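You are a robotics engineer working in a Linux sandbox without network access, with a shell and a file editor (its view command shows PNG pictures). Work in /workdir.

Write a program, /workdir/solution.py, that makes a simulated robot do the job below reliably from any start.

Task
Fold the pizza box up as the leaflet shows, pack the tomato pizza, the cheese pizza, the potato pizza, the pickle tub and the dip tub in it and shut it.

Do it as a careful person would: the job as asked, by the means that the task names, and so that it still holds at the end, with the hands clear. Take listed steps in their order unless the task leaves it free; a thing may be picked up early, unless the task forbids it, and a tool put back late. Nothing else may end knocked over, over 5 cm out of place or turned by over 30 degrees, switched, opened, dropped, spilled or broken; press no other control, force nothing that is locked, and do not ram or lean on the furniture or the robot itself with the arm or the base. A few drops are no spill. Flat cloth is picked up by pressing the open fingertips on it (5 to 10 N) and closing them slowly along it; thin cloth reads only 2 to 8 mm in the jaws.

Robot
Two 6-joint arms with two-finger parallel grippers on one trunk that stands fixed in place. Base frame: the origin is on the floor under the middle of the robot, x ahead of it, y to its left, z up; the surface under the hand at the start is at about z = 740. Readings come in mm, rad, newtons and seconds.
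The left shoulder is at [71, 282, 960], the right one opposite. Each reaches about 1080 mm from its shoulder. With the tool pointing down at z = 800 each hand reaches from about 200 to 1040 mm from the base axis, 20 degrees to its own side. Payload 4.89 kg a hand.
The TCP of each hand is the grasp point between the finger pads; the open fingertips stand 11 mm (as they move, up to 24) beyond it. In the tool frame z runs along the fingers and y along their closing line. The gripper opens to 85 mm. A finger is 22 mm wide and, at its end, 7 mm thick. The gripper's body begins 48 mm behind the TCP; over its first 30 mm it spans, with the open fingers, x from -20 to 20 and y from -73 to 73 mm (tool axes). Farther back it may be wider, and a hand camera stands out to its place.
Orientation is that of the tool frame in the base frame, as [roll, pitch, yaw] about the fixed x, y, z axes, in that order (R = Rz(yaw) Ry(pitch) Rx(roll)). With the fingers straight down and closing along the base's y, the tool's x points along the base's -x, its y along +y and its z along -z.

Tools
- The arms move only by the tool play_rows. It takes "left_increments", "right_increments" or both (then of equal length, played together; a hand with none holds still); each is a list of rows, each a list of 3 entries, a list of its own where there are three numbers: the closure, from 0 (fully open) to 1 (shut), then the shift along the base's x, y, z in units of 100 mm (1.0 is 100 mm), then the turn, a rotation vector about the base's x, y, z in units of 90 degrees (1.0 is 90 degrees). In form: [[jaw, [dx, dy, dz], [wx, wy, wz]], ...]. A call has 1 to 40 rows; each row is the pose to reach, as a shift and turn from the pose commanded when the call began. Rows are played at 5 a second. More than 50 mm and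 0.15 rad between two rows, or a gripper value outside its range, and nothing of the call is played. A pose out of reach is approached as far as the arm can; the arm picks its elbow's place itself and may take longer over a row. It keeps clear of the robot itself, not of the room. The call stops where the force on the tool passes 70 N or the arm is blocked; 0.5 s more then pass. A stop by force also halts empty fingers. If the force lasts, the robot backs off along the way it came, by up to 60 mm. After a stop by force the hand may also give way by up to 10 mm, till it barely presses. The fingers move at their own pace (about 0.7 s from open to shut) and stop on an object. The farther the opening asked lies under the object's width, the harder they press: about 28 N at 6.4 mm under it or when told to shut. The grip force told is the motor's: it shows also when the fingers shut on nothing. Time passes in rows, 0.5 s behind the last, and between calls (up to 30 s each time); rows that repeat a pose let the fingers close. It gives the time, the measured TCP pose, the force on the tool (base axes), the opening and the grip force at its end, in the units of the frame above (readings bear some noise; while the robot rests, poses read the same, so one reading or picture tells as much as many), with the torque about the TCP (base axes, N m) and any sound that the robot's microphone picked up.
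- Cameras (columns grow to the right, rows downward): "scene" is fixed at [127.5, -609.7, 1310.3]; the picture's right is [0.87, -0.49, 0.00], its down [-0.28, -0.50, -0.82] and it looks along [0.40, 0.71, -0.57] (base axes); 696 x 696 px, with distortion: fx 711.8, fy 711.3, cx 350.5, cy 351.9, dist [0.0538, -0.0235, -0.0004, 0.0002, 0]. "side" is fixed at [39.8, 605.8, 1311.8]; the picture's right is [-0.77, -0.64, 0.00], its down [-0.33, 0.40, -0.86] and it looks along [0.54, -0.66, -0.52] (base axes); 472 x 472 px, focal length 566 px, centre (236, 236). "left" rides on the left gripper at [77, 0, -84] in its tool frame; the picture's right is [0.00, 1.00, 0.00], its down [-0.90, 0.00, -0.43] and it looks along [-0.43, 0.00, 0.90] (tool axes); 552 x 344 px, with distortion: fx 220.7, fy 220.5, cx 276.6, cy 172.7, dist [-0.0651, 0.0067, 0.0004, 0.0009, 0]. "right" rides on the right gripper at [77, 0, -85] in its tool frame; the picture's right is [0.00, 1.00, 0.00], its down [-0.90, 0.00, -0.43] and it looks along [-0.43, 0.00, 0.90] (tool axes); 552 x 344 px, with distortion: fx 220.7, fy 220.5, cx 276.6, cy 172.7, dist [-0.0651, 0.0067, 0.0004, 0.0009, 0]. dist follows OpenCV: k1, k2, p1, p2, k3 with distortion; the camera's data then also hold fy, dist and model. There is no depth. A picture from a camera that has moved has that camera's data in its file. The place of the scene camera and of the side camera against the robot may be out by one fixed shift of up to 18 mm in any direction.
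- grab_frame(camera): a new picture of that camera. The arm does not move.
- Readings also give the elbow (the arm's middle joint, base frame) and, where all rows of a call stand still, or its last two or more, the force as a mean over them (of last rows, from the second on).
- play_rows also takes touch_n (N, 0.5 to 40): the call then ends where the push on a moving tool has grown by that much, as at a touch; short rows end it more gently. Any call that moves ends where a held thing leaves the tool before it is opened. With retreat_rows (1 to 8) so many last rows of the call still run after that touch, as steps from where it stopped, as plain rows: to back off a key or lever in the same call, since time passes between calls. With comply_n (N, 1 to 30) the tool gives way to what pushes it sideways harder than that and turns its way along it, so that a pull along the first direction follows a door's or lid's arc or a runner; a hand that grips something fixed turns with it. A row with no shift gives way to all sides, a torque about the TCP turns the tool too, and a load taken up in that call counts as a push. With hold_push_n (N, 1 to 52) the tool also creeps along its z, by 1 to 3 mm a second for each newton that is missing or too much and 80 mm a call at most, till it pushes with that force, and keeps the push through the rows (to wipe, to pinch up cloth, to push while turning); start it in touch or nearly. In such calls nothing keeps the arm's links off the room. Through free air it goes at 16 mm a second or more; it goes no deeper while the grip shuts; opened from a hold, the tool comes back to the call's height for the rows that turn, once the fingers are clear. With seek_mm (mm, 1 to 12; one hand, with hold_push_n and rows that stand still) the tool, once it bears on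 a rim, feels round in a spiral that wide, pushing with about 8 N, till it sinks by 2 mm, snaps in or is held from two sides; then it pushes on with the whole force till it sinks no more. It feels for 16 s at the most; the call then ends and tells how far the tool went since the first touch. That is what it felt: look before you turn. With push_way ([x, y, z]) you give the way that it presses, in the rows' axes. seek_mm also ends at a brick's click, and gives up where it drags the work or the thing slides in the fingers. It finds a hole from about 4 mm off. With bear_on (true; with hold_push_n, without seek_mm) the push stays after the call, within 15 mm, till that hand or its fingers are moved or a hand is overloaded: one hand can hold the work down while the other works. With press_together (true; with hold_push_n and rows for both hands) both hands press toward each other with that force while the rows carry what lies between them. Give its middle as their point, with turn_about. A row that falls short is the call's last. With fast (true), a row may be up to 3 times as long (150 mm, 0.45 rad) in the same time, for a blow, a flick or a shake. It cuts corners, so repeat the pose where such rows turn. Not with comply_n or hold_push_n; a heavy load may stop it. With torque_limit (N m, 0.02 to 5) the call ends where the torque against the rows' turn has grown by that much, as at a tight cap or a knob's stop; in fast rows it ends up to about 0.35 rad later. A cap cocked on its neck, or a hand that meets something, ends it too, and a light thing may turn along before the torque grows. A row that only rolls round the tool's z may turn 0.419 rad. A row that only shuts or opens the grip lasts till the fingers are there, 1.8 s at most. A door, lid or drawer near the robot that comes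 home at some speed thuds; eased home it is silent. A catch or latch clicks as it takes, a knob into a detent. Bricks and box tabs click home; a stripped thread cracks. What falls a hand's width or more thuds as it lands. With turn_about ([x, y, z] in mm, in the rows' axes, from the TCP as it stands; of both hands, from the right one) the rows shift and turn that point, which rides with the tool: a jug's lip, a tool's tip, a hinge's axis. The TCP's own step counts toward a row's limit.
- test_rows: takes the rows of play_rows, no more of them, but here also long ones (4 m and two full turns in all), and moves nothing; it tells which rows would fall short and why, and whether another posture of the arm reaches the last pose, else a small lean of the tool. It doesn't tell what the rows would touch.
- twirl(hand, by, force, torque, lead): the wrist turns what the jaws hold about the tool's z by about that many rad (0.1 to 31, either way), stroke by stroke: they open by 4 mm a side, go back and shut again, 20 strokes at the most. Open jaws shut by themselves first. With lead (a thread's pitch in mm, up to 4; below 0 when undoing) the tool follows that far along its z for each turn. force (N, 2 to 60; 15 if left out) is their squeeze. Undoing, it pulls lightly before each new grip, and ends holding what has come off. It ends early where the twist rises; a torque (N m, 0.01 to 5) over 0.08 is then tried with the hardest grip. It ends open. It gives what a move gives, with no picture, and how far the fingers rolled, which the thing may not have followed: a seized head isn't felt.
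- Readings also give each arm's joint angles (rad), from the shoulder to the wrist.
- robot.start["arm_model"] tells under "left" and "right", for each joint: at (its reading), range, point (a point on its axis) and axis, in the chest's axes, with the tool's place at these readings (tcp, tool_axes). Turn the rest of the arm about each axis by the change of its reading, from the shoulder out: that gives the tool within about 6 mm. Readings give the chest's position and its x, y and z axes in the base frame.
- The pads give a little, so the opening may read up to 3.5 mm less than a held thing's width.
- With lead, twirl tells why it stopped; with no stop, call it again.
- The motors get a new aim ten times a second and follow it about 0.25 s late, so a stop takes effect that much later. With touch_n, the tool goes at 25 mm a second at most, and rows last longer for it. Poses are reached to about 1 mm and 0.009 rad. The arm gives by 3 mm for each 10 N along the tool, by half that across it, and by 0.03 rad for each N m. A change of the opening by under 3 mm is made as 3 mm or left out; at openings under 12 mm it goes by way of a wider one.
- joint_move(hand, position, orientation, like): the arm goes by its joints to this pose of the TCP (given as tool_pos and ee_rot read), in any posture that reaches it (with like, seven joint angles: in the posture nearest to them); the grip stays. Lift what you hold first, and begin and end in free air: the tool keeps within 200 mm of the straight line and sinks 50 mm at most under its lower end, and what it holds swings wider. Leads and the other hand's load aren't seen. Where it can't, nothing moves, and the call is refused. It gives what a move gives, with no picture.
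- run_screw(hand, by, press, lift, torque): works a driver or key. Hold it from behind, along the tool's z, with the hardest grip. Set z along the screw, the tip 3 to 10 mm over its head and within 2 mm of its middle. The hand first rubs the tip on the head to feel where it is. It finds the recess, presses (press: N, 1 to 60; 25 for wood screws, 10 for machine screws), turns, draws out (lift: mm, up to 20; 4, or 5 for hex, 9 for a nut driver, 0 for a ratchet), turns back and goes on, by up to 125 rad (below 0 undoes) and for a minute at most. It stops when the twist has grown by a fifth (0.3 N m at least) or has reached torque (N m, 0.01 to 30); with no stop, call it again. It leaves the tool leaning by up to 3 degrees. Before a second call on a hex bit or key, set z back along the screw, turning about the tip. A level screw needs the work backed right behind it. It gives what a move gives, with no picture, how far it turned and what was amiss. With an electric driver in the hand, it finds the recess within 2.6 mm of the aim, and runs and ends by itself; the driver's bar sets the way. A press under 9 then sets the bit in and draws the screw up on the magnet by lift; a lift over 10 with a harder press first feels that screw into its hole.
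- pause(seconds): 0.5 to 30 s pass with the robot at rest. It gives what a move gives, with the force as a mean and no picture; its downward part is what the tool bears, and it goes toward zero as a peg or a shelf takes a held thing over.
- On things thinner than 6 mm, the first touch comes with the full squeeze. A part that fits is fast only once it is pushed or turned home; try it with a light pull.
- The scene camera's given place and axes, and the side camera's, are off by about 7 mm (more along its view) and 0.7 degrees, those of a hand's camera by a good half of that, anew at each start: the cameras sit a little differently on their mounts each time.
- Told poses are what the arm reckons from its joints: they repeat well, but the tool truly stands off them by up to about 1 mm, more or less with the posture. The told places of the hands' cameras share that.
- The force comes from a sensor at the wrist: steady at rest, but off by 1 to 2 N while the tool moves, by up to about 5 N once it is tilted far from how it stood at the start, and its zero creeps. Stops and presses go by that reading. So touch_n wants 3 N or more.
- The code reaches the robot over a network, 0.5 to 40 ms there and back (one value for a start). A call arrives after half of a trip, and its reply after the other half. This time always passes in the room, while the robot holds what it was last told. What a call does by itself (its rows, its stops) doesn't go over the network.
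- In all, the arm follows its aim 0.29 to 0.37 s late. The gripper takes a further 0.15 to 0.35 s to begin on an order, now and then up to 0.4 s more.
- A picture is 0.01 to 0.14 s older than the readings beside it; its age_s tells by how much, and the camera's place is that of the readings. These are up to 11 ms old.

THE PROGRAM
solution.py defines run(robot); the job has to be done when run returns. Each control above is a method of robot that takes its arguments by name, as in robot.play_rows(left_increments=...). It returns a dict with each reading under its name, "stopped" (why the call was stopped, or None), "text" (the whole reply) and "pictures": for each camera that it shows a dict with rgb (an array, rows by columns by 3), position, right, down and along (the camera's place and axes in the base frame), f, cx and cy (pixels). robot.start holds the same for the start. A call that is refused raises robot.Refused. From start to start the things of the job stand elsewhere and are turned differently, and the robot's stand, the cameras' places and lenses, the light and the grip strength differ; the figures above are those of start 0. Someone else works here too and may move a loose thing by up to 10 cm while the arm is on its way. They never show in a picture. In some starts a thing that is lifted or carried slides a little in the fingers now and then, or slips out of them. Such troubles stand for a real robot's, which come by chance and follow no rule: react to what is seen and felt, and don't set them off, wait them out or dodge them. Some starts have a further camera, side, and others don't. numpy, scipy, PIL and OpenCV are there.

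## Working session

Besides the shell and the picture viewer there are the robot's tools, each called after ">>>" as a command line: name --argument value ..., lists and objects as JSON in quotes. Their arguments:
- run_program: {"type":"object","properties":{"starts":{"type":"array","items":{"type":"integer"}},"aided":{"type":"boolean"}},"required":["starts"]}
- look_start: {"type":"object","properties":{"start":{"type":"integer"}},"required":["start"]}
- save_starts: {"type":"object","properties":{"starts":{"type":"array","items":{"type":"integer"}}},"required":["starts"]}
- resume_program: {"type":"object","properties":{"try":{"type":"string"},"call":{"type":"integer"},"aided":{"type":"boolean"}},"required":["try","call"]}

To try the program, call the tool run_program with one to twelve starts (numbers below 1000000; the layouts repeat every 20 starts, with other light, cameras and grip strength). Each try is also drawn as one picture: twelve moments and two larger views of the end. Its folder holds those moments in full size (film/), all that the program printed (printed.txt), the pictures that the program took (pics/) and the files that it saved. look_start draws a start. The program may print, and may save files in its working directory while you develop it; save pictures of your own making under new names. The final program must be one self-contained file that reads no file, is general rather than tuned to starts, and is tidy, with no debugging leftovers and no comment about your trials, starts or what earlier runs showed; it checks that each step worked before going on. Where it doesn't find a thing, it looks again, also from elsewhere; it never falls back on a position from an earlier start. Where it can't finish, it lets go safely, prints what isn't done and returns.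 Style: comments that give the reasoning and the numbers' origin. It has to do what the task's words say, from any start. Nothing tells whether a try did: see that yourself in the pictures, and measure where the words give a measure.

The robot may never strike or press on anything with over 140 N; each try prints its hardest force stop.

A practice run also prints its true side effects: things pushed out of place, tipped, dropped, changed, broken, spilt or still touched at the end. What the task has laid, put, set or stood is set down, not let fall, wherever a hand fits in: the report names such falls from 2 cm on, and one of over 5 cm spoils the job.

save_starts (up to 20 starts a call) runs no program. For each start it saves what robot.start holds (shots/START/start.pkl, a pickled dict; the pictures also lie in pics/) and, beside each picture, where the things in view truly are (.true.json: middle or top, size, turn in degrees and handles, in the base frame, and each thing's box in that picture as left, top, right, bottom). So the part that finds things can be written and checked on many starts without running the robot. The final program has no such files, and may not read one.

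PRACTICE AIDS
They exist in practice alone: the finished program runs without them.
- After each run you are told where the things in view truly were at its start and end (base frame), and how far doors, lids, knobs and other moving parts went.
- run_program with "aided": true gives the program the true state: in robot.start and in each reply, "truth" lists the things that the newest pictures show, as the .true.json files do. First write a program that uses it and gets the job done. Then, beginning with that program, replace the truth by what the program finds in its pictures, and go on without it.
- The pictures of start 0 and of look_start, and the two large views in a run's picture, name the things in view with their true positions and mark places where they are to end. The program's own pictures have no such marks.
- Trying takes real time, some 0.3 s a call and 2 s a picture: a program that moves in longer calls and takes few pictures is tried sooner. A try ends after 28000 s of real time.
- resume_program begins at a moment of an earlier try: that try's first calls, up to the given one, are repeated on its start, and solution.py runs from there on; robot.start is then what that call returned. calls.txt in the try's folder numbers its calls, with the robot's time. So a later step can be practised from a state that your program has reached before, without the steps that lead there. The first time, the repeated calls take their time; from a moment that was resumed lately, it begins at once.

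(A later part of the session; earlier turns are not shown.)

```bash
cd /workdir && cat src/i_*.py
```

```text
# ------------------------------------------------------------------ leaflet step 8: shutting it

BACK_WALL = LID_HINGE - BACK_HINGE


def lid_end(slope):
    """The flap's crease.  The back wall turns first; once it is upright, the lid goes on alone."""
    return (BACK_PIVOT + BACK_WALL * slope_axes(min(slope, 90))[0]
            + (FLAP_HINGE - LID_HINGE) * slope_axes(slope)[0])


class Closing(Packing):
    """Swing the lid over, tuck its flap in and press it home."""

    def swing_lid(self):
        """Push the lid over till it is 28 degrees short of shut; the wings are then inside."""
        hand, arms = self.lid, self.arms

        def behind(slope, off=0.0):
            lean = np.interp(slope, [36, 70, 125, 150], [35, 20, 20, 30])
            return self.ramp(lid_end(slope) + off * Y, Y, slope, lean, np.interp(slope, [70, 90], [30, 61]), Y)

        # A lid that has sprung open again leans forward on a back wall that leans backward.
        start = min(self.folds["back"] + self.folds["lid"] - 4, 100)
        entry = behind(start, 28 + 0.8 * max(self.folds["lid"] - 5, 0))
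        arms.go(hand, self.raised(hand, 260), (entry[0] + 130 * Z, entry[1], 0.0))
        arms.go(hand, (entry[0] + 40 * Z,), entry, *map(behind, np.linspace(start, 120, int((120 - start) / 6))),
                step=30)
        # From here on the lid presses the box down more than along, and the other hand must give way.
        self.release()
        arms.go(self.front, self.box.pose((0, -170, 80)), self.box.pose((0, -200, 150), camera=-Y), step=30)
        arms.go(hand, *map(behind, np.linspace(120, 152, 7)[1:]))

    def at_back(self, y, z):
        """Shut fingers that stand behind the box with their narrow side at y."""
        return self.box.pose((0, y + FINGER, z), camera=Y)

    def tuck_flap(self):
        """Steer the flap in behind the front wall, while the other hand keeps the box from sliding."""
        hand, stop, arms = self.front, self.lid, self.arms

        def on_flap(gape, bend, lean, off=0.0):
            along, normal = slope_axes(180 - gape + bend)
            up, ahead = slope_axes(90 + lean)
            return self.box.pose(lid_end(180 - gape) + 19 * along - (CARD / 2 + off) * normal + FINGER * ahead,
                                 -up, -Y)

        arms.go(hand, on_flap(28, 55, 15, 30), on_flap(28, 55, 15, 8), on_flap(27, 63, 15), step=20)
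        arms.go(stop, (arms.aim[stop][0] + self.box.axes @ [0, 20, 15],), self.at_back(120, 90),
                self.at_back(120, 25), step=30)
        arms.go(stop, self.at_back(BACK_HINGE + CARD / 2, 25), step=6)
        arms.go(hand, *[on_flap(*step) for step in (
            (25.5, 72, 14), (24, 81, 12), (22, 90, 10), (20, 98, 8), (18, 104, 7), (17, 108, 6))], step=8)
        arms.go(hand, *[on_flap(gape, 92 + gape, 6) for gape in (14, 11, 8.5)], step=5)
        here = arms.aim[hand][0]
        arms.go(hand, (here + self.box.axes @ [0, -10, 0],), (here + self.box.axes @ [0, -25, 5],), step=5)
        arms.go(hand, (here + self.box.axes @ [0, -25, 45],), step=25)
        arms.go(stop, self.at_back(110, 25), self.at_back(120, 130), step=15)

    def press_lid(self, height):
        """Push the lid down between the walls till it is level; the flap's friction then holds it."""
        def on_top(z):
            return self.box.pose((0, -62, z), camera=-Y)

        self.arms.go(self.front, self.raised(self.front, height + 20), on_top(height + 20), on_top(height), step=25)
        self.arms.go(self.front, on_top(50.5), *[SAME] * 15, step=6)
        self.arms.go(self.front, on_top(60), on_top(130), step=25)

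    def gape(self):
        """By how many degrees the lid is short of level."""
        return 180 - self.folds["back"] - self.folds["lid"]

    def look_shut(self):
        """Look at the box from both ends, which also takes the hands clear of it."""
        shapes = [{"back": back, "lid": lid, "flap": flap}
                  for back, lid, flap in ((88, 92, 88), (86, 85, 95), (70, 60, 60), (55, 41, 60), (35, 2, 55))]
        for height in (250, 320):
            self.arms.move({hand: [self.raised(hand, 230), self.box.pose(
                (0, self.end(hand) * 190, height), camera=self.end(hand) * Y, opening=85.0)] for hand in HANDS})
            try:
                return self.see([self.view(hand) for hand in HANDS], shapes, {"back": 6, "lid": 8, "flap": 8})
            except Trouble:
                continue
        raise Trouble("the box was not recognised")

    def shut(self):
        tried = False

        def done():
            if tried:
                self.look_shut()
            return self.gape() < 6  # up to 4 degrees, the lid's edge stays within the tray's outline

        def act(_):
            nonlocal tried
            tried = True
            # The flap is 40 mm long: at a gape under 13 degrees it is in, and only needs a press.
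            if self.gape() < 13:
                self.withdraw(self.lid, 250)
                return self.press_lid(100)
            self.withdraw(self.lid, 280)
            self.clamp(30)
            self.swivel(self.roomy_place(350))
            self.swing_lid()
            self.tuck_flap()
            self.press_lid(80)

        self.until("shut the lid", done, act)
```

```bash
cd /workdir && cat src/e_job.py src/d_arms.py src/j_run.py
```

```text
# ------------------------------------------------------------------ the job

DOWN = tool_axes(-Z, -X)  # fingers down, camera on the robot's side


def side_of(hand):
    return 1 if hand == "left" else -1


def other(hand):
    return HANDS[1 - HANDS.index(hand)]


def nearer_hand(place):
    return "left" if place[1] > 0 else "right"


def apart(a, b):
    return np.linalg.norm(a[:2] - b[:2])


class Hands:
    """What both hands do again and again: look, hold the box, let go."""

    def __init__(self, robot):
        self.robot, self.arms = robot, Arms(robot)
        self.mounts = {hand: np.zeros(6) for hand in HANDS}
        self.box, self.home, self.folds = None, None, {}  # its frame now and before it was moved; its creases
        self.front = self.lid = self.worker = self.holder = None
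        self.hold_push, self.hold_spot, self.hold_zero = 0.0, np.zeros(3), np.zeros(3)
        self.clamped, self.clamp_height = False, 0.0
        # Where each thing lies, where any was lost, what is packed, and (hand, name, origin) of what is held.
        self.food, self.fell, self.packed, self.load = {}, {}, [], None

    def view(self, hand):
        return View(self.robot.grab_frame(camera=hand)["pictures"][hand], hand, self.mounts[hand])

    def end(self, hand):
        """The sign of box y at this hand's end of the box."""
        return 1 if hand == self.lid else -1

    def tip(self, hand):
        return self.box.local(self.arms.tip(hand))

    def force(self, hand):
        return self.arms.force(hand) @ self.box.axes

    def find_blank(self):
        """Search the table from above; if the blank is not there, from two other places."""
        for x, y in ((430, 190), (560, 190), (430, 380)):
            self.arms.move({h: [(np.array([x, side_of(h) * y, TABLE + 330]), DOWN, 85.0)] for h in HANDS})
            views = [self.view(hand) for hand in HANDS]
            # It is 550 mm long, so it lies roughly along the table's edge, either way round.
            fits = []
            for yaw in (0, 180):
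                box = search_box(views, Box(x + 50, 0, yaw), {}, 260, 48, 20)
                fits.append(Fit(views, search_box(views, box, {}, 24, 5, 8), {}, mounts=True))
            fit = max(fits, key=Fit.support)
            count, share = fit.support()
            if count > 120 and share > 0.7:
                self.box = fit.box
                self.front, self.lid = HANDS[::-1] if fit.box.mirror else HANDS
                return views
        raise Trouble("the blank was not found")

    def survey(self):
        """Find the blank, then calibrate both cameras on it.

        Seen with the tool turned a quarter either way, a camera's shift on its mount moves the
        blank in opposite ways, which tells it apart from the blank's own place.
        """
        views = self.find_blank()
        for camera, x, inset, z in ((1, 0, 0, 220), (0, 30, 10, 140), (-1, 0, -45, 200)):
            self.arms.move({hand: [self.box.pose(
                (x, 95 + self.end(hand) * (175 - inset), z),
                camera=camera * self.end(hand) * Y if camera else X, opening=85.0)] for hand in HANDS})
            views += [self.view(hand) for hand in HANDS]
        fit = Fit(views, self.box, {}, mounts=True)
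        if fit.support()[1] < 0.75:
            raise Trouble("the pictures of the blank do not agree")
        self.box, self.mounts = fit.box, fit.mounts

    def raised(self, hand, height):
        """The waypoint straight above the hand at which its fingertips are at least that high."""
        p, R, opening = self.arms.aim[hand]
        return (p + Z * max(0.0, TABLE + height - p[2] - R[2, 2] * reach(opening)),)

    def see(self, views, guesses=({},), free=None, **options):
        """Place the box in the pictures; of several guesses at its creases, keep the best."""
        box = self.box
        for _ in range(2):
            fit = max((Fit(views, box, {**self.folds, **guess}, free, **options) for guess in guesses),
                      key=Fit.score)
            count, share = fit.support()
            if count >= 35 and share > 0.6:
                self.box, self.folds = fit.box, fit.folds
                return fit
            # Someone may have moved it by up to 100 mm.
            box = search_box(views, self.box, {**self.folds, **guesses[0]}, 110, 20, 10)
        raise Trouble("the box was not recognised")

    def look(self, hand, spots, guesses=({},), free=None, camera=X, **options):
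        """Look down on the box from a spot (box frame); if that fails, also from the next one."""
        views = []
        for spot in spots:
            self.arms.go(hand, self.raised(hand, spot[2] - 90), self.box.pose(spot, camera=camera, opening=85.0))
            self.arms.sync(hand)
            views.append(self.view(hand))
            try:
                fit = self.see(views, guesses, free, **options)
            except Trouble:
                continue
            if self.holder and apart(self.tip(self.holder), self.hold_spot) > 30:
                raise Trouble("the box is no longer where it is held")
            return fit
        raise Trouble("the box was not recognised")

    def resting(self, hand, height, opening):
        """The pose over the hand's own end of the box, out of the other hand's way."""
        return self.box.pose((0, 60 + self.end(hand) * 270, height), asked=opening)

    def withdraw(self, hand, height=200):
        self.arms.go(hand, self.raised(hand, 100), self.resting(hand, height, 0.0))

    def hold(self, hand, y=20, tilt=30, push=45):
        """Press the base onto the table with shut fingers, leaning away from the other hand."""
        if self.holder == hand:
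            return
        was = self.holder
        self.release()
        if was:
            self.withdraw(was)
        t = self.end(hand)
        along = np.array([0, -t * sind(tilt), -cosd(tilt)])
        self.arms.go(hand, self.raised(hand, 110), self.box.pose((0, t * y, 100), along),
                     self.box.pose((0, t * y, 8), along))
        self.holder, self.hold_push, self.hold_spot, self.hold_zero = hand, push, t * y * Y, self.force(hand)
        self.bear([SAME] * 6)
        if (self.force(hand) - self.hold_zero)[2] < 0.6 * push or abs(self.tip(hand)[2] - 6) > 6:
            raise Trouble("the base is not held")

    def bear(self, path):
        self.arms.go(self.holder, *path, step=3, hold_push_n=self.hold_push, bear_on=True,
                     push_way=[0, 0, -1])

    def brace(self, force):
        """Let the holder push the base sideways against a load to come.

        The arm is far softer (0.35 mm a newton) than the table's grip on the card, so without
        this the table would carry all of the load, and the card would creep.
        """
        for _ in range(2):
            lacking = (force + self.force(self.holder) - self.hold_zero) * [1, 1, 0]
            if np.linalg.norm(lacking) < 3:
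                return
            self.bear([(self.arms.aim[self.holder][0] + self.box.axes @ lacking * 0.35,), SAME])

    def release(self):
        if self.clamped:
            self.clamped = False
            self.arms.go(self.front, (None, None, 32.0), SAME, SAME, self.raised(self.front, 75))
        if self.holder:
            self.brace(np.zeros(3))  # a braced finger would drag the box as it lifts
            hand, self.holder = self.holder, None
            self.arms.go(hand, (self.arms.aim[hand][0] + 40 * Z,))
            self.arms.sync(hand)

    def get_clear(self, hand, *path):
        """A move after trouble: if it stops short, the next one is still worth making."""
        try:
            self.arms.go(hand, *path)
        except Trouble as trouble:
            print(f"While the {hand} hand was getting clear: {trouble}.")
        self.arms.sync(hand)

    def let_go(self):
        """After trouble: open on any card, back off along the fingers, and rise upright."""
        holder, self.holder, self.clamped = self.holder, None, False
        for hand in (self.lid or "right", self.front or "left"):
            self.arms.sync(hand)
            p, R, _ = self.arms.aim[hand]
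            if hand != holder and self.arms.opening(hand) < 15:
                self.get_clear(hand, (p, R, self.arms.opening(hand) + 15), SAME, SAME)
            self.get_clear(hand, (p - 45 * R[:, 2],))
            # Fingers that a force stop has halted stay limp till they are opened.
            self.get_clear(hand, (*self.raised(hand, 230), tool_axes(-Z, R[:, 0])), (None, None, 85.0))
            if self.box:
                self.get_clear(hand, self.resting(hand, 280, 85.0))

    def until(self, what, done, act, tries=4):
        """Act till the check says done; after trouble, let go and look anew."""
        for attempt in range(tries + 1):
            try:
                if done():
                    return
                if attempt < tries:
                    act(attempt)
            except Trouble as trouble:
                print(f"While trying to {what}: {trouble}.")
                self.let_go()
        raise Trouble(f"could not {what}")


# ------------------------------------------------------------------ moving the arms

SAME = (None, None, None)  # a waypoint that repeats the one before it: 0.2 s of waiting


class Arms:
    """Turns waypoints (TCP, axes, opening; None keeps the last value) into rows."""

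    def __init__(self, robot):
        self.robot, self.reply, self.aim, self.clicks = robot, robot.start, {}, 0
        for hand in HANDS:
            opening = self.opening(hand)
            self.aim[hand] = (None, None, 0.0 if opening < 12 else min(opening, 85.0))
            self.sync(hand)

    def measured(self, hand):
        axes = Rotation.from_euler("xyz", self.reply[hand + "_ee_rot"]).as_matrix()
        return np.array(self.reply[hand + "_tool_pos"], float), axes

    def opening(self, hand):
        return self.reply[hand + "_width"]

    def force(self, hand):
        return np.array(self.reply[hand + "_ft_force"], float)

    def tip(self, hand):
        position, axes = self.measured(hand)
        return position + axes[:, 2] * reach(self.opening(hand))

    def sync(self, hand):
        """Rows count from the pose last commanded; after a stop, that is where the hand is."""
        self.aim[hand] = (*self.measured(hand), self.aim[hand][2])

    def rows(self, paths, step, swing):
        """Poses for each hand, at most `step` mm and `swing` degrees apart."""
        rows = {hand: [self.aim[hand]] for hand in paths}
        for k in range(max(map(len, paths.values()))):
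            legs = {}
            for hand, path in paths.items():
                old = rows[hand][-1]
                way = tuple(path[k]) + SAME if k < len(path) else SAME
                p, R, w = (b if a is None else a for a, b in zip(way, old))
                legs[hand] = old, p - old[0], Rotation.from_matrix(R @ old[1].T).as_rotvec(), w - old[2]
            count = int(np.ceil(max(max(np.linalg.norm(dp) / step, np.degrees(np.linalg.norm(dr)) / swing)
                                    for _, dp, dr, _ in legs.values()))) or 1
            for hand, ((p, R, w), dp, dr, dw) in legs.items():
                rows[hand] += [(p + u * dp, Rotation.from_rotvec(u * dr).as_matrix() @ R, w + u * dw)
                               for u in (np.arange(count) + 1) / count]
        return {hand: poses[1:] for hand, poses in rows.items()}

    def increments(self, rows):
        return {hand + "_increments": [
            [float(np.clip(1 - w / 85, 0, 1)), ((p - self.aim[hand][0]) / 100).tolist(),
             (Rotation.from_matrix(R @ self.aim[hand][1].T).as_rotvec() / (np.pi / 2)).tolist()]
            for p, R, w in poses] for hand, poses in rows.items()}

    def move(self, paths, step=45.0, swing=8.0, **options):
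        """Play the paths together.  Returns "touch" or "lost" if that ended them, else None."""
        rows = self.rows(paths, step, swing)
        for first in range(0, len(next(iter(rows.values()))), 40):
            part = {hand: poses[first:first + 40] for hand, poses in rows.items()}
            try:
                self.reply = self.robot.play_rows(**self.increments(part), **options)
            except self.robot.Refused as refusal:
                raise Trouble(f"a move was refused: {refusal}")
            self.aim.update({hand: poses[-1] for hand, poses in part.items()})
            self.clicks += self.reply["text"].count("click")
            stopped = self.reply["stopped"] or ""
            short = "out of reach" in self.reply["text"]
            if stopped or short or "hold_push_n" in options:
                for hand in paths:
                    self.sync(hand)
            if "as much" in stopped:
                return "touch"
            if "held thing" in stopped:
                return "lost"
            if stopped or short:
                raise Trouble(f"a move stopped: {stopped or 'out of reach'}")
        return None

    def go(self, hand, *path, **options):
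        return self.move({hand: path}, **options)

    def pause(self, seconds):
        self.reply = self.robot.pause(seconds=seconds)



def run(robot):
    """The leaflet's steps in their order, with the packing before the last."""
    job = Closing(robot)
    steps = [
        ("find the blank", job.survey),
        ("fold the side walls up", job.fold_sides),
        ("fold the four ears in", job.fold_ears),
        ("roll the front wall over and lock it", job.fold_front),
        ("raise the back wall and lid", job.raise_lid),
        ("fold the lid's wings in", job.fold_wings),
        ("fold the lid's flap in", job.fold_flap),
        ("pack the pizzas and tubs", job.pack),
        ("shut the box", job.shut),
    ]
    for k, (_, step) in enumerate(steps):
        try:
            step()
        except Exception as trouble:  # whatever it was, the hands must not stay on the work
            job.let_go()
            print(f"Stopped: {trouble}. Not done: {'; '.join(what for what, _ in steps[k:])}.")
            return
    print("The box is folded, packed and shut.")
```

```bash
cd /workdir && cat src/f_tray.py
```

```text
# ------------------------------------------------------------------ leaflet steps 2 to 5: the tray

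FINGER = 11.0  # half a finger's width; this narrow side is stiff, the finger's back gives way
FINGER_BACK = 13.0  # half the thickness of the shut fingers, 6 mm from their tips
WALL = SIDE_EDGE - SIDE_HINGE
INNER_WALL = INNER_HINGE - FRONT_EDGE
SIDES = [("side", s) for s in (NEAR, FAR)]
EARS = [("ear", s, t) for s in (NEAR, FAR) for t in (-1, 1)]
CHAIN = ("front", "top", "inner")
INNER_BEND = 35  # what raising the front wall's free edge off the table does to the inner crease


def rest_angle(bent):
    """A crease yields from 10 degrees on, and keeps a good half of the rest."""
    return 0.56 * (bent - 10)


def chain_edge(front, knee):
    """The inner wall's free edge.

    Of the two creases at the knee, the inner one first gives as far as it has been bent before;
    then the top one, which bears the greater moment, yields till the strip lies on the ears.
    """
    top = np.interp(knee, [0, 10 + INNER_BEND, 88 + INNER_BEND], [0, 10, 88])
    edge = np.array([0, FRONT_HINGE, CARD / 2])
    for length, slope in ((FRONT_HINGE - TOP_HINGE, front), (TOP_HINGE - INNER_HINGE, front + top),
                          (INNER_WALL, front + knee)):
        edge = edge + length * np.array([0, -cosd(slope), sind(slope)])
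    return edge


class Tray(Hands):
    """One hand presses the base onto the table while the other folds walls and ears."""

    def ramp(self, edge, out, slope, lean, depth, camera=X, half=FINGER):
        """The pose of shut fingers that push a panel from below or behind.

        The panel points `out` and rises by `slope`; the fingers lean outward by `lean`.  While
        the panel is flatter than the fingers its edge rests on them, `depth` above their tips;
        after that their tips bear on the panel, `depth` below its edge.
        """
        up, inward = out * sind(lean) + Z * cosd(lean), Z * sind(lean) - out * cosd(lean)
        panel, underside = out * cosd(slope) + Z * sind(slope), out * sind(slope) - Z * cosd(slope)
        tips = edge + underside * CARD / 2 - depth * (up if slope + lean < 90 else panel)
        return self.box.pose(tips - half * inward, -up, camera)

    def look_tray(self, hand, guesses=({},), free=None):
        """Creases that are bent but not yet locked may have moved, so they are measured too."""
        t = self.end(hand)
        bent = {name: 8 for name in SIDES + EARS if self.folds.get(name) and self.folds[name] < 75}
        bent.update({name: 6 for name in SIDES if self.folds.get(name)})
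        return self.look(hand, [(-10, 20 + t * 170, 230), (20, 20 + t * 230, 280)], guesses,
                         {**bent, **(free or {})})

    def start_fold(self, hand, hinge, out, length, push, angle, camera=X):
        """Raise a panel that lies flat on the table; no finger fits under it.

        The finger's side presses on the cut edge and carries it up by friction along its arc.
        The crease needs 6 N at the edge and card grips with 0.48, hence about 20 N of push; the
        wall would buckle at 26 N.  Returns how far out the edge was felt, against the model.
        """
        arms = self.arms

        def pose(r, z):
            return self.box.pose(hinge + out * (r + FINGER) + Z * z, camera=camera)

        def where():
            tip = self.tip(hand) - hinge
            return tip @ out - FINGER, tip[2]

        self.brace(10 * out)
        # Come down over the card, so that the finger cannot land on food that lies close by.
        arms.go(hand, self.raised(hand, 100), pose(length - 14, 100), pose(length - 14, 30))
        arms.go(hand, pose(length - 14, 8), pose(length + 6, 7), pose(length + 6, 4), step=15)
        arms.go(hand, pose(length + 6, -5), step=1.5, touch_n=4)
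        table = where()[1]
        arms.go(hand, pose(length + 6, table + 0.8), pose(length + 4, table + 0.8))
        zero = self.force(hand)
        if arms.go(hand, pose(length - 8, table + 0.8), step=1.2, touch_n=4) != "touch":
            raise Trouble("the card's edge was not felt")
        edge = where()[0]
        # The arm gives 0.4 mm a newton, and rises a little when it pulls toward the robot.
        r, z = edge - 0.4 * push, table - 0.3 - 0.08 * push * (self.box.axes @ out)[0]
        arms.go(hand, pose(edge + 1, table), pose(r, z), SAME)
        for _ in range(2):
            load, gap = self.force(hand) - zero, where()[1] - table
            # All 3 mm of the edge must be covered, yet the table's friction must not eat the push.
            dz = -gap - 0.4 if gap > 0.25 and load[2] < 1.5 else 0.0
            if load[2] > 3 and table > -3:
                dz = (load[2] - 2) / 3
            dr = 0.3 * (load @ out - push) if abs(load @ out - push) > 0.14 * push else 0.0
            if not dz and not dr:
                break
            r, z = r + np.clip(dr, -2, 2), z + dz
            arms.go(hand, pose(r, z), SAME)
        radius = r - edge + length
        arms.go(hand, *[pose(edge - length + radius * cosd(a), table + radius * sind(a))
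                        for a in np.linspace(0, angle, angle // 10 + 1)[1:]])
        caught = (self.force(hand) - zero) @ out > 3
        arms.go(hand, pose(length + 6, 0.8 * angle), step=15)
        self.brace(2 * out)
        return edge - length if caught else None

    def fold_side(self, hand, s):
        """Bend a side wall to about 150 degrees and hold it there: it then rests upright."""
        name, t, out = ("side", s), self.end(hand), s * X
        ears = [("ear", s, end) for end in (-1, 1)]

        def done():
            self.hold(other(hand))
            # Pressed onto the flat end walls by the overbend, the ears are left splayed outward.
            guesses = [{name: a, **{ear: splay for ear in ears}}
                       for a, splay in ((0, 0), (25, 0), (55, 0), (81, -10), (93, -35))]
            self.look_tray(hand, guesses, {name: 10, **{ear: 15 for ear in ears}})
            return self.folds[name] > 89

        def arc(a, shift=0.0):
            # Work in line with the holder while the finger is low, then pass beside its gripper.
            y = t * np.interp(a, [34, 58], [-12, 52])
            edge = np.array([s * (SIDE_HINGE + shift + WALL * cosd(a)), y, CARD / 2 + WALL * sind(a)])
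            return self.ramp(edge, out, a, np.interp(a, [25, 75], [25, 0]), 10)

        def act(attempt):
            start, felt = self.folds[name], 0.0
            if start < 17:
                start = rest_angle(58)
                felt = self.start_fold(hand, np.array([s * SIDE_HINGE, -t * 12, 0]), out, WALL,
                                       20 + min(attempt, 2), 58)
                if felt is None:
                    return
            else:
                self.arms.go(hand, (arc(start, 10)[0] + 70 * Z, arc(start)[1], 0.0))
            # The arm gives under the load, so 164 degrees are asked to get 148.
            angles = np.linspace(start, 164, int((164 - start) / 8) + 2)
            self.arms.go(hand, (arc(start, felt + 10)[0] + 25 * Z, arc(start)[1]), arc(start, felt + 10),
                         *[arc(a, felt) for a in angles], step=20)
            self.arms.pause(7)
            self.arms.go(hand, *[arc(a, felt) for a in range(146, 75, -14)],
                         self.box.pose((s * 125, t * 70, 90)), step=30)

        self.until("fold a side wall", done, act, tries=5)

    def fold_ear(self, hand, s):
        """Sweep an ear round to 170 degrees, low down, where the side wall is stiffest."""
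        t = self.end(hand)
        name, swept = ("ear", s, t), False

        def done():
            # An ear that is in stands before card, and so shows no outline against the table.
            self.hold(other(hand), y=self.hold_place(other(hand)), tilt=27, push=self.hold_force(hand))
            fit = self.look_tray(hand, [{name: a} for a in (45, -45, -20, 15)], {name: 10})
            if swept and (fit.support(name)[0] < 8 or self.folds[name] > 30):
                self.folds[name] = 88
            return self.folds[name] == 88

        def behind(a, z=13):
            ear, outer = np.array([-s * sind(a), t * cosd(a), 0]), np.array([s * cosd(a), t * sind(a), 0])
            clear = CARD / 2 + FINGER * abs(outer[0]) + FINGER_BACK * abs(outer[1])
            return self.box.pose(np.array([s * SIDE_HINGE, t * EAR_HINGE, z]) + 38 * ear + clear * outer)

        def act(_):
            nonlocal swept
            start = min(self.folds[name], 30) - 22
            self.arms.go(hand, behind(start, 85))
            self.arms.go(hand, behind(start, 20), *[behind(a) for a in np.linspace(start + 12, 170, 15)],
                         *[SAME] * 5, behind(140), behind(110), behind(110, 40), behind(110, 90), step=25)
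            swept = True

        self.until("fold an ear", done, act, tries=3)

    def hold_place(self, hand):
        """The lid hand holds far enough back to leave room for rolling the front wall over."""
        return 30 if hand == self.lid else 15

    def hold_force(self, worker):
        """Tucking the front wall in takes the most push, so the base is then pressed hardest."""
        return 50 if worker == self.front else 45

    def chain_pose(self, front, knee, radius, give=0.0, off=0.0):
        """Shut fingers on the back of the inner wall, `radius` from the knee.

        give is added for what the arm yields, off holds them that far outside.
        """
        slope = front + knee
        lean = np.interp(slope, [30, 70], [12, 0])
        edge = chain_edge(front, knee) + give * np.array([0, sind(slope), cosd(slope)]) - off * Y
        depth = INNER_WALL - radius
        if slope > 180:  # the wall points downward, and the fingertips' outer edge bears on it
            return self.ramp(edge, -Y, slope, 0, depth + 2 * FINGER, -Y, -FINGER)
        depth = min(depth, edge[2] - 2.5 - 2 * FINGER * sind(lean))  # 1 mm over the table
        return self.ramp(edge, -Y, slope, lean, depth, -Y)

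    def roll_front(self, front, knee):
        """From the angles at which they rest, bring the front wall to 90 and the knee to 128 degrees.

        Of the two creases at the knee, the one that has been bent more is the softer and takes
        all further bending.  That has to be the top one, or the tabs end too high.
        """
        hand, arms, pose = self.front, self.arms, self.chain_pose
        zero = arms.force(hand)

        def rise(front, top, radius):
            # The fingers creep toward the edge; sliding the other way, they would bend the knee.
            entry = pose(front, knee, radius, off=14)
            arms.go(hand, (entry[0] + 25 * Z, entry[1], 0.0), entry, *[
                pose(front + u * (top - front), knee + np.interp(u, [0, 0.3, 1], [0, 19, 14]), radius + 4 * u)
                for u in np.linspace(0, 1, 11)], step=20)

        if front < 22:
            # The edge is still too low for the fingers to reach far in behind it.
            rise(front, 66, 36)
            front = rest_angle(66)
            arms.go(hand, pose(45, knee + 10, 40), pose(front, knee, 40, off=14), step=20)
        if knee < 60:
            # Close to the knee (10 N, under which the arm gives 4 mm) the top crease bears far more.
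            rise(front, 88, 14)
            arms.go(hand, *[pose(90, k, 18, np.interp(k - knee, [16, 34], [1, 4]))
                            for k in np.linspace(knee + 16, 90, 10)], SAME, SAME, pose(90, 90, 18))
            if np.linalg.norm(arms.force(hand) - zero) < 2.3:  # half of what the bent creases push back with
                raise Trouble("the front wall did not come along")
            knee = 76
        else:
            rise(front, 88, 38)
        arms.go(hand, *[pose(90, k, np.interp(k, [110, 128], [43, 47]))
                        for k in np.linspace(knee + 14, 128, 7)], step=8)

    def tuck_front(self, standing):
        """Push the inner wall in low down, then drag it down so that its tabs find the slots.

        Over the last 20 degrees the tabs scrape on the base.  Pushed in one go they bind; in
        steps of 2 mm they slide under 20 N.  At 28 N the whole box would slide.
        """
        def corner(y, z, lean=10):
            return self.box.pose(np.array([0, y + FINGER * cosd(lean), z - FINGER * sind(lean)]),
                                 np.array([0, -sind(lean), -cosd(lean)]), -Y)

        hand, arms = self.front, self.arms
        if standing:
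            arms.go(hand, corner(-60, 85, 3), corner(-60, 30, 3))
        self.brace(14 * Y)
        arms.go(hand, corner(-61, 29, 3), corner(-60, 20, 7), corner(-62, 14), corner(-66, 12.5), step=8)
        y, waited = -66, 0
        while y > -102 and waited < 2:
            push = self.force(hand)[1]
            waited = waited + 1 if push > 22.5 else 0
            y -= 0 if waited else 2 if push > 5 else 4
            arms.go(hand, corner(y, 12.5))
        arms.go(hand, corner(y, 6.5), SAME, SAME, step=3)
        arms.go(hand, corner(y + 7, 8), corner(y + 16, 12), corner(-66, 22),
                self.box.pose((0, -62, 75), camera=-Y), step=20)
        self.brace(np.zeros(3))

    def fold_front(self):
        """Raise the front wall, roll the inner wall over the ears and press its tabs home."""
        hand, arms = self.front, self.arms
        shapes, heard, raised = [(0, 0, 0), (28, 8, 16), (45, 25, 20), (43, 50, 50)], arms.clicks, False

        def done():
            self.hold(self.lid, y=self.hold_place(self.lid), tilt=27, push=self.hold_force(hand))
            self.look_tray(hand, [dict(zip(CHAIN, shape)) for shape in shapes], {"front": 8, "top": 5})
            return self.folds["front"] > 80 and arms.clicks >= heard + 2

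        def act(attempt):
            nonlocal heard, raised
            front, knee = self.folds["front"], self.folds["top"] + self.folds["inner"]
            arms.go(hand, self.box.pose((0, -175, 160), camera=-Y))
            # From above, a slightly raised edge looks like a flat one, so the finger has to tell: it
            # is up if it is not felt on the table, and flat if it is not felt in the air.
            if front < 14 and not raised:
                raised = True
                felt = self.start_fold(hand, TOP_HINGE * Y, -Y, TOP_HINGE - FRONT_EDGE,
                                       14 + 2 * min(attempt, 2), 54, -Y)
                if felt is None:
                    raised = False
                    return
                self.box = self.box.at(self.box.place - np.clip(felt, -3, 3) * self.box.axes[:, 1])
            if front < 14:
                front, knee, raised = 0, 22, False
            if front < 80:
                heard = arms.clicks
                self.roll_front(front, knee)
                shapes[:] = [(43, 50, 50), (90, 90, 90)]  # sprung open again, or standing
            self.tuck_front(front >= 80)
            self.seat_tabs()

        self.until("lock the front wall", done, act, tries=6)
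        self.folds.update(dict.fromkeys([*CHAIN, *SIDES], 90))

    def seat_tabs(self):
        """25 N on the wall's top clicks both tabs into their slots."""
        hand, arms = self.front, self.arms
        arms.go(hand, *[self.box.pose((0, -80, z), camera=-Y) for z in (75, 58)])
        arms.go(hand, *[SAME] * 8, hold_push_n=25, push_way=[0, 0, -1])
        arms.go(hand, (arms.aim[hand][0] + 35 * Z,))
        arms.sync(hand)

    def fold_sides(self):
        # The far wall is near the edge of the arms' reach, so the nearer arm folds the walls.  But
        # at the near wall its wrist stands 260 mm out, and needs as much room to its first joint.
        self.worker = nearer_hand(self.box.world((-SIDE_EDGE, 0, 0)))
        joint = np.array(self.robot.start["arm_model"][self.worker]["point"][0])
        if apart(self.box.world((260, 0, 0)), joint) < 260:
            self.worker = other(self.worker)
        self.withdraw(self.worker)
        for s in (FAR, NEAR):
            self.fold_side(self.worker, s)

    def fold_ears(self):
        """Each hand folds the two ears at its own end."""
        for hand in (self.worker, other(self.worker)):
            for s in (NEAR, FAR):
                self.fold_ear(hand, s)
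```

```bash
cd /workdir && cat src/g_lid.py src/a_base.py
```

```text
# ------------------------------------------------------------------ leaflet steps 6 and 7: the lid

BACK_PIVOT = np.array([0, BACK_HINGE, CARD / 2])
LID_LENGTH = FLAP_HINGE - BACK_HINGE  # back wall and lid, which stay in line till the box is shut
WINGS = [("wing", s) for s in (NEAR, FAR)]
DOUBLE_WALL = -88.2  # the middle of the locked front wall, which is 10 mm thick


def slope_axes(slope):
    """For a panel that rises by `slope` toward box y: the way along it, and its inner normal."""
    return np.array([0, cosd(slope), sind(slope)]), np.array([0, -sind(slope), cosd(slope)])


class Lid(Tray):
    """The front hand holds the tray while the lid hand raises the lid and folds its wings and flap."""

    def lid_slope(self):
        """The slope of the line from the back wall's crease to the flap's."""
        R, t = panel_frames(self.folds)["lid"]
        end = R @ (FLAP_HINGE * Y + Z * CARD / 2) + t - BACK_PIVOT
        return np.degrees(np.arctan2(end[2], end[1]))

    def look_lid(self, hand, guesses=({},), free=None):
        """From above the lid's end, both wings stand out against the table."""
        bent = {name: 8 for name in [*WINGS, "flap"] if self.folds.get(name)}
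        free = {"back": 10, "lid": 3, **bent, **(free or {})}
        if hand == self.front:
            return self.look(hand, [(-10, -40, 250), (20, -90, 300)], guesses, free)
        loose = (4, 1, 0.3) if self.clamped else (20, 20, 8)
        return self.look(hand, [(0, 205, 270), (0, 150, 320)], guesses, free, camera=Y, loose=loose)

    def check_jaws(self, hand, thickness, what):
        """The opening may read up to 3.5 mm short, so one card can only be told from too much."""
        if not -4 < self.arms.opening(hand) - thickness < 5:
            raise Trouble(f"the jaws do not hold {what}")

    def clamp(self, height=20):
        """Grip the front wall.  The jaws also pull the box straight, to where it is thought to be."""
        if self.clamped:
            return
        hand, arms = self.front, self.arms
        if self.holder != self.lid:
            self.release()
            self.look_lid(hand)

        def pose(z, opening):
            return self.box.pose((0, DOUBLE_WALL, z), asked=opening)

        opening = 45.0 if height < 25 else 30.0  # with the food in, there is less room
        arms.go(hand, self.raised(hand, 100), pose(100, opening), pose(62, opening))
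        if arms.go(hand, pose(height, opening), step=5, touch_n=10):
            raise Trouble("a finger met something at the front wall")
        arms.go(hand, pose(height, 0.0), SAME, SAME)
        self.check_jaws(hand, 10, "the front wall")
        self.release()
        self.clamped, self.clamp_height = True, height

    def held_at(self, box, tilt=0.0):
        """The pose of the clamping hand that puts the box there, tilted up about its front edge."""
        R, foot = turn(X, tilt), np.array([0, FRONT_HINGE - CARD / 2, 0])
        return box.pose(foot + R @ ([0, DOUBLE_WALL, self.clamp_height] - foot) + Z * tilt / 8, R @ -Z)

    def swivel(self, box, tilt=0.0):
        """Slide and turn the clamped box to that place."""
        change = box.place - self.box.place
        if np.abs(change).max() > 3:
            self.arms.go(self.front, *[self.held_at(box.at(self.box.place + u * change), tilt)
                                       for u in np.linspace(0.1, 1, 10)])
            self.box = box

    def roomy_place(self, least):
        """Where to have the box for working on the lid.

        The lid hand leans far out over the lid's end.  Its wrist, about over (50, 430), must stay
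        `least` mm ahead of the robot or the arm folds up.  If need be the box is turned by up to
        25 degrees, then pushed away by up to 25 mm: so it stays within the blank's outline.
        """
        for effort in range(51):
            box = self.home.at(self.home.place + [max(effort - 25, 0), 0, -side_of(self.lid) * min(effort, 25)])
            if box.world((50, 430, 0))[0] > least:
                break
        return box

    def raise_lid(self):
        """Tilt the box so that a finger gets under the flap, and bend the back wall up.

        The lid's weight then lets it sink back to about 35 degrees.
        """
        hand, arms, tried = self.lid, self.arms, False
        self.home = self.box

        def done():
            self.clamp()
            if tried:
                self.look_lid(hand, [{"back": a} for a in (0, 18, 35)])
            return self.lid_slope() > 24

        def under(slope, off=0.0):
            lean = np.interp(slope, [19, 60], [35, 15])
            edge = BACK_PIVOT + (FLAP_EDGE - BACK_HINGE) * slope_axes(slope)[0] + off * Y
            return self.ramp(edge, Y, slope, lean, 30, half=FINGER_BACK + 1)

        def act(attempt):
            nonlocal tried
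            tried, start = True, max(self.lid_slope() - 2, 17)
            tilt = 17 if self.lid_slope() < 19 else 0  # the lid sags by 6 degrees
            self.withdraw(hand, 240)
            if tilt:
                # Drawn back to where the front wall lay, the lid cannot catch under anything as it rises.
                self.swivel(self.home.at(self.home.place - (30 + 15 * attempt) * self.home.axes[:, 1]))
            arms.go(self.front, *[self.held_at(self.box, tilt * u) for u in (0.25, 0.5, 0.75, 1)])
            self.swivel(self.roomy_place(410), tilt)
            entry = under(start + 2, 45)
            arms.go(hand, (entry[0] + 110 * Z, entry[1]), entry)
            arms.go(hand, under(start), step=15)
            arms.move({self.front: [self.held_at(self.box)], hand: [under(start + 3)]}, swing=3)
            arms.go(hand, *[under(a) for a in np.linspace(start + 11, 100 + 5 * attempt, 10)], *[SAME] * 10)
            arms.go(hand, *[under(a) for a in range(92, 35, -8)], under(34, 40))

        self.until("raise the lid", done, act)

    def roll_wing(self, s):
        """Grip the wing by its outer end, along its crease, and roll it in by 114 degrees."""
        hand, arms, low, high = self.lid, self.arms, self.lid_slope(), 58

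        def pose(angle, opening, out=0.0, slope=high):
            along, normal = slope_axes(slope)
            tip = (BACK_PIVOT + s * (WING_HINGE + 30 * cosd(angle)) * X + 30 * sind(angle) * normal
                   + (188 + out) * along)
            along, normal = slope_axes(high)
            return self.box.pose(tip, -along, cosd(angle) * X + s * sind(angle) * normal, asked=opening)

        start, rest = max(self.folds.get(("wing", s), 0), 0), rest_angle(114) + 4
        arms.go(hand, pose(start, 80.0, 100, low + 6))
        # Open fingers are 13 mm shorter than shut ones, so they go in that much deeper.
        arms.go(hand, pose(start, 80.0, 75, low), pose(start, 80.0, -20, low), step=35)
        arms.go(hand, pose(start, 70.0, -14, (low + high) / 2), pose(start, 50.0), pose(start, 0.0), SAME, SAME)
        self.check_jaws(hand, CARD, "the wing")
        arms.go(hand, *[pose(a, 0.0) for a in np.linspace(start, 114, 16)[1:]], *[SAME] * 10,
                *[pose(a, 0.0) for a in np.linspace(114, rest, 8)[1:]])
        arms.go(hand, pose(rest, 25.0), SAME, pose(rest, 25.0, 0, low + 5), pose(rest, 25.0, 70, low + 5))

    def crimp_wing(self, s, seconds):
        """Squeeze the wing flat onto the lid, one finger behind the lid and one outside the wing."""
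        hand, arms, low, high, inset = self.lid, self.arms, self.lid_slope(), 55, 22

        def pose(line, opening, x=-inset, slope=high, tool=high, depth=192, asked=None):
            """The jaws' closing line stands at `line` to the lid; the rear pad bears `x` from the crease."""
            along, normal = slope_axes(slope)
            ahead, up = slope_axes(tool)
            closing, across = s * cosd(line) * X + sind(line) * up, s * sind(line) * X - cosd(line) * up
            tip = (BACK_PIVOT + s * (WING_HINGE + x) * X + depth * along - CARD / 2 * normal
                   + closing * opening / 2 + FINGER * across)
            return self.box.pose(tip, -ahead, s * across, opening, asked)

        def span(angle):
            """From the rear pad to the spot on the wing, 33 mm from its crease, that the other pad pushes."""
            return np.array([inset + 33 * cosd(angle) + CARD / 2 * sind(angle),
                             33 * sind(angle) + CARD / 2 * (1 - cosd(angle))])

        def squeeze(angle):
            # The push bends the lid sideways by up to 3 mm; the fingers lag by about 5 degrees.
            x, z = span(angle)
            return pose(np.degrees(np.arctan2(z, x)), np.hypot(x, z),
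                        -inset - np.interp(angle, [68, 95, 110, 140], [0, 3, 3, 2]),
                        asked=np.hypot(*span(angle + 5)))

        arms.go(hand, pose(35, 66, 0, low + 8, 45, 285))
        arms.go(hand, pose(35, 66, 0, low - 3, 45, 250), pose(35, 66, -5, low - 3, 45), step=35)
        arms.go(hand, pose(35, 64, -inset, low, 45), pose(36, 60, -inset, (low + high) / 2, 50),
                pose(38, 54), step=20)
        for angles in ((62, 70, 78, 86, 93), (100, 108, 116), (124, 132, 140)):
            arms.go(hand, *map(squeeze, angles))
        arms.go(hand, pose(90, 18, -inset - 8), pose(90, 6, -inset - 8, asked=0.0), SAME, SAME)
        self.check_jaws(hand, 2 * CARD, "wing and lid")
        arms.pause(seconds)
        arms.go(hand, pose(90, 40, -25), pose(75, 55), pose(55, 60), pose(45, 66),
                pose(45, 70, -15, low, 45), pose(45, 70, -5, low, 45, 290), step=25)

    def fold_wings(self):
        """The wings must rest a little past upright, so that they slip in between the side walls."""
        def measure(name, angles):
            self.look_lid(self.lid, [{name: a} for a in angles], {name: 12})
            return self.folds[name]

        def rolled(name):
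            self.clamp()
            return measure(name, (0, 30, 60)) > 45

        def crimped(name):
            # The squeeze twists the box harder than the jaws on the front wall can hold it.
            self.hold(self.front, y=-10, tilt=10)
            return measure(name, (60, 80, 97)) > 90

        for name in WINGS:
            self.until("crease a wing", lambda: rolled(name), lambda _: self.roll_wing(name[1]))
        for name in WINGS:
            self.until("fold a wing in", lambda: crimped(name),
                       lambda attempt: self.crimp_wing(name[1], 0.5 + 3 * attempt))

    def fold_flap(self):
        """Grip the flap by its edge and roll it in by 112 degrees; it then rests at 55."""
        hand, arms = self.lid, self.arms

        def done():
            self.clamp()
            self.look_lid(hand, [{"flap": a} for a in (0, 28, 55)], {"flap": 12})
            return self.folds["flap"] > 42

        def pose(slope, angle, opening, out=0.0, lead=0.0):
            tip = BACK_PIVOT + LID_LENGTH * slope_axes(slope)[0] + (19 + out) * slope_axes(slope + angle)[0]
            return self.box.pose(tip, -slope_axes(slope + angle + lead)[0], asked=opening)

        def act(_):
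            low, start, rest = self.lid_slope(), max(self.folds["flap"], 0), rest_angle(112)
            arms.go(hand, pose(low + 10, start, 80.0, 75, 15))
            arms.go(hand, pose(low, start, 80.0, 55, 15), pose(low, start, 80.0, 0, 15), step=35)
            arms.go(hand, pose(low, start, 0.0, 0, 15), SAME, SAME)
            self.check_jaws(hand, CARD, "the flap")
            arms.go(hand, *[pose(low + u * (29 - low), start + u * (112 - start), 0.0)
                            for u in np.linspace(0.2, 1, 12)], *[SAME] * 10,
                    *[pose(29 + u * (low - 29), 112 + u * (rest - 112), 0.0) for u in np.linspace(0, 1, 7)[1:]])
            arms.go(hand, pose(low, rest, 40.0), SAME, SAME, pose(low, rest, 40.0, 60))

        self.until("fold the flap", done, act)
        self.withdraw(hand, 280)
        self.swivel(self.home)  # back where the lid was clear of the food
"""Fold a pizza box from its flat blank, pack three pizzas and two tubs, and shut it.

Units are mm, newtons, seconds and degrees.  Most places are given in the box frame: its origin is
on the table under the middle of the base panel, y points to the lid, x to the side wall that is
nearer to the robot, z up.  The hand on the side of the front wall is the "front hand", the other
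the "lid hand".  Everything is found with the two hand cameras, which first correct their own
mounting errors on the blank.

The sizes of card and food are measured in pictures, their stiffness and spring-back with the
wrist's force sensor; the gripper's sizes and the arms' give are the robot's data.  Other lengths in
the paths are clearances round these.  Each step is repeated till a look, a force or a click
confirms it.
"""
import cv2
import numpy as np
from scipy.optimize import least_squares
from scipy.spatial.transform import Rotation

X, Y, Z = np.eye(3)
HANDS = ("left", "right")
TABLE = 740.0  # the work surface's height, as the task gives it


class Trouble(Exception):
    """A step did not work."""


def sind(a):
    return np.sin(np.radians(a))


def cosd(a):
    return np.cos(np.radians(a))


def unit(v):
    v = np.asarray(v, float)
    return v / np.linalg.norm(v, axis=-1, keepdims=True)


def turn(axis, angle):
    return Rotation.from_rotvec(unit(axis) * np.radians(angle)).as_matrix()


# ------------------------------------------------------------------ the blank

CARD = 3.0  # thickness; the creases pivot in its middle
SIDE_HINGE, SIDE_EDGE, EAR_HINGE = 86.4, 136.0, 88.3
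FRONT_HINGE, TOP_HINGE, INNER_HINGE, FRONT_EDGE = -91.6, -140.5, -147.4, -194.6
BACK_HINGE, LID_HINGE, FLAP_HINGE, FLAP_EDGE = 91.7, 140.7, 313.5, 354.0
WING_HINGE, WING_EDGE = 82.0, 123.2
NEAR, FAR = 1, -1  # sign of box x


def panel_table():
    """name: (parent, a point of the crease, way out from the crease, outline), all lying flat.

    The outlines were measured in rectified pictures of the blank.
    """
    def strip(y0, w0, y1, w1):
        return [(-w0, y0), (w0, y0), (w1, y1), (-w1, y1)]

    panels = {
        "base": (None, None, None, strip(FRONT_HINGE, SIDE_HINGE, BACK_HINGE, SIDE_HINGE)),
        "front": ("base", FRONT_HINGE * Y, -Y, strip(FRONT_HINGE, 87.5, TOP_HINGE, 87.5)),
        "top": ("front", TOP_HINGE * Y, -Y, strip(TOP_HINGE, 84.5, INNER_HINGE, 84.5)),
        "inner": ("top", INNER_HINGE * Y, -Y, strip(INNER_HINGE, 84, FRONT_EDGE, 82)),
        "back": ("base", BACK_HINGE * Y, Y, strip(BACK_HINGE, 87.5, LID_HINGE, 87.5)),
        "lid": ("back", LID_HINGE * Y, Y, strip(LID_HINGE, WING_HINGE, FLAP_HINGE, WING_HINGE)),
        "flap": ("lid", FLAP_HINGE * Y, Y, strip(FLAP_HINGE, 77, FLAP_EDGE, 65)),
    }
    for s in (NEAR, FAR):
        def own(points):
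            return [(s * x, y) for x, y in points]

        panels["side", s] = ("base", s * SIDE_HINGE * X, s * X, own(
            [(SIDE_HINGE, -EAR_HINGE), (SIDE_EDGE, -EAR_HINGE), (SIDE_EDGE, EAR_HINGE),
             (SIDE_HINGE, EAR_HINGE)]))
        for t, end in ((-1, 149.0), (1, 144.0)):
            panels["ear", s, t] = (("side", s), t * EAR_HINGE * Y, t * Y, own(
                [(90, t * EAR_HINGE), (134, t * EAR_HINGE), (134, t * (end - 19.5)),
                 (125, t * end), (90, t * end)]))
        panels["wing", s] = ("lid", s * WING_HINGE * X, s * X, own(
            [(WING_HINGE, 147), (91, 150), (99, 155), (107, 163), (114, 172.5), (WING_EDGE, 191),
             (WING_EDGE, 291.5), (WING_HINGE, 307)]))
        panels["tab", s] = ("inner", FRONT_EDGE * Y, -Y, own(
            [(30, FRONT_EDGE), (66, FRONT_EDGE), (65, FRONT_EDGE - 2.6), (31, FRONT_EDGE - 2.6)]))
    return panels


PANELS = panel_table()


def panel_frames(folds):
    """Each panel's rigid move (R, t) from lying flat, for the crease angles in folds."""
    frames = {}
    for name, (parent, point, out, _) in PANELS.items():
        R, t = frames.get(parent, (np.eye(3), np.zeros(3)))
        if folds.get(name):
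            Q, pivot = turn(np.cross(out, Z), folds[name]), point + Z * CARD / 2
            R, t = R @ Q, R @ (pivot - Q @ pivot) + t
        frames[name] = R, t
    return frames


def rim_points(outline, spacing=6.0):
    """Points along an outline, kept off its corners, and the outline's direction at each."""
    corners = np.array([(x, y, 0.0) for x, y in outline])
    points, ways = [], []
    for a, b in zip(corners, np.roll(corners, -1, axis=0)):
        n = int(np.linalg.norm(b - a) / spacing)
        for share in (np.arange(n) + 1) / (n + 1):
            points.append(a + share * (b - a))
            ways.append(unit(b - a))
    return corners, np.array(points), np.array(ways)


RIMS = {name: rim_points(panel[3]) for name, panel in PANELS.items()}


def reach(opening):
    """How far the fingertips stand beyond the TCP: 11 mm open, 24 mm shut."""
    return float(np.interp(opening, [0, 20, 42.5, 65, 85], [23.9, 23.9, 22.3, 17.8, 10.7]))


def tool_axes(along, camera):
    """The tool's axes with the fingers along `along` and the camera on the side `camera`."""
    z = unit(along)
    x = unit(camera - z * np.dot(camera, z))
    return np.c_[x, np.cross(z, x), z]


class Box:
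    """The box frame.  The blank is symmetric, so with the lid on the left the frame is mirrored."""

    def __init__(self, x, y, yaw, mirror=None):
        self.place = np.array([x, y, yaw], float)
        self.mirror = cosd(yaw) > 0 if mirror is None else mirror
        self.origin = np.array([x, y, TABLE])
        self.axes = turn(Z, yaw) * [-1 if self.mirror else 1, 1, 1]

    def at(self, place):
        return Box(*place, mirror=self.mirror)

    def world(self, p):
        return np.asarray(p, float) @ self.axes.T + self.origin

    def local(self, p):
        return (np.asarray(p, float) - self.origin) @ self.axes

    def pose(self, tip, along=-Z, camera=X, opening=0.0, asked=None):
        """(TCP, axes, opening asked) that puts the middle between the fingertips at `tip`."""
        R = tool_axes(self.axes @ along, self.axes @ camera)
        return self.world(tip) - R[:, 2] * reach(opening), R, opening if asked is None else asked
```

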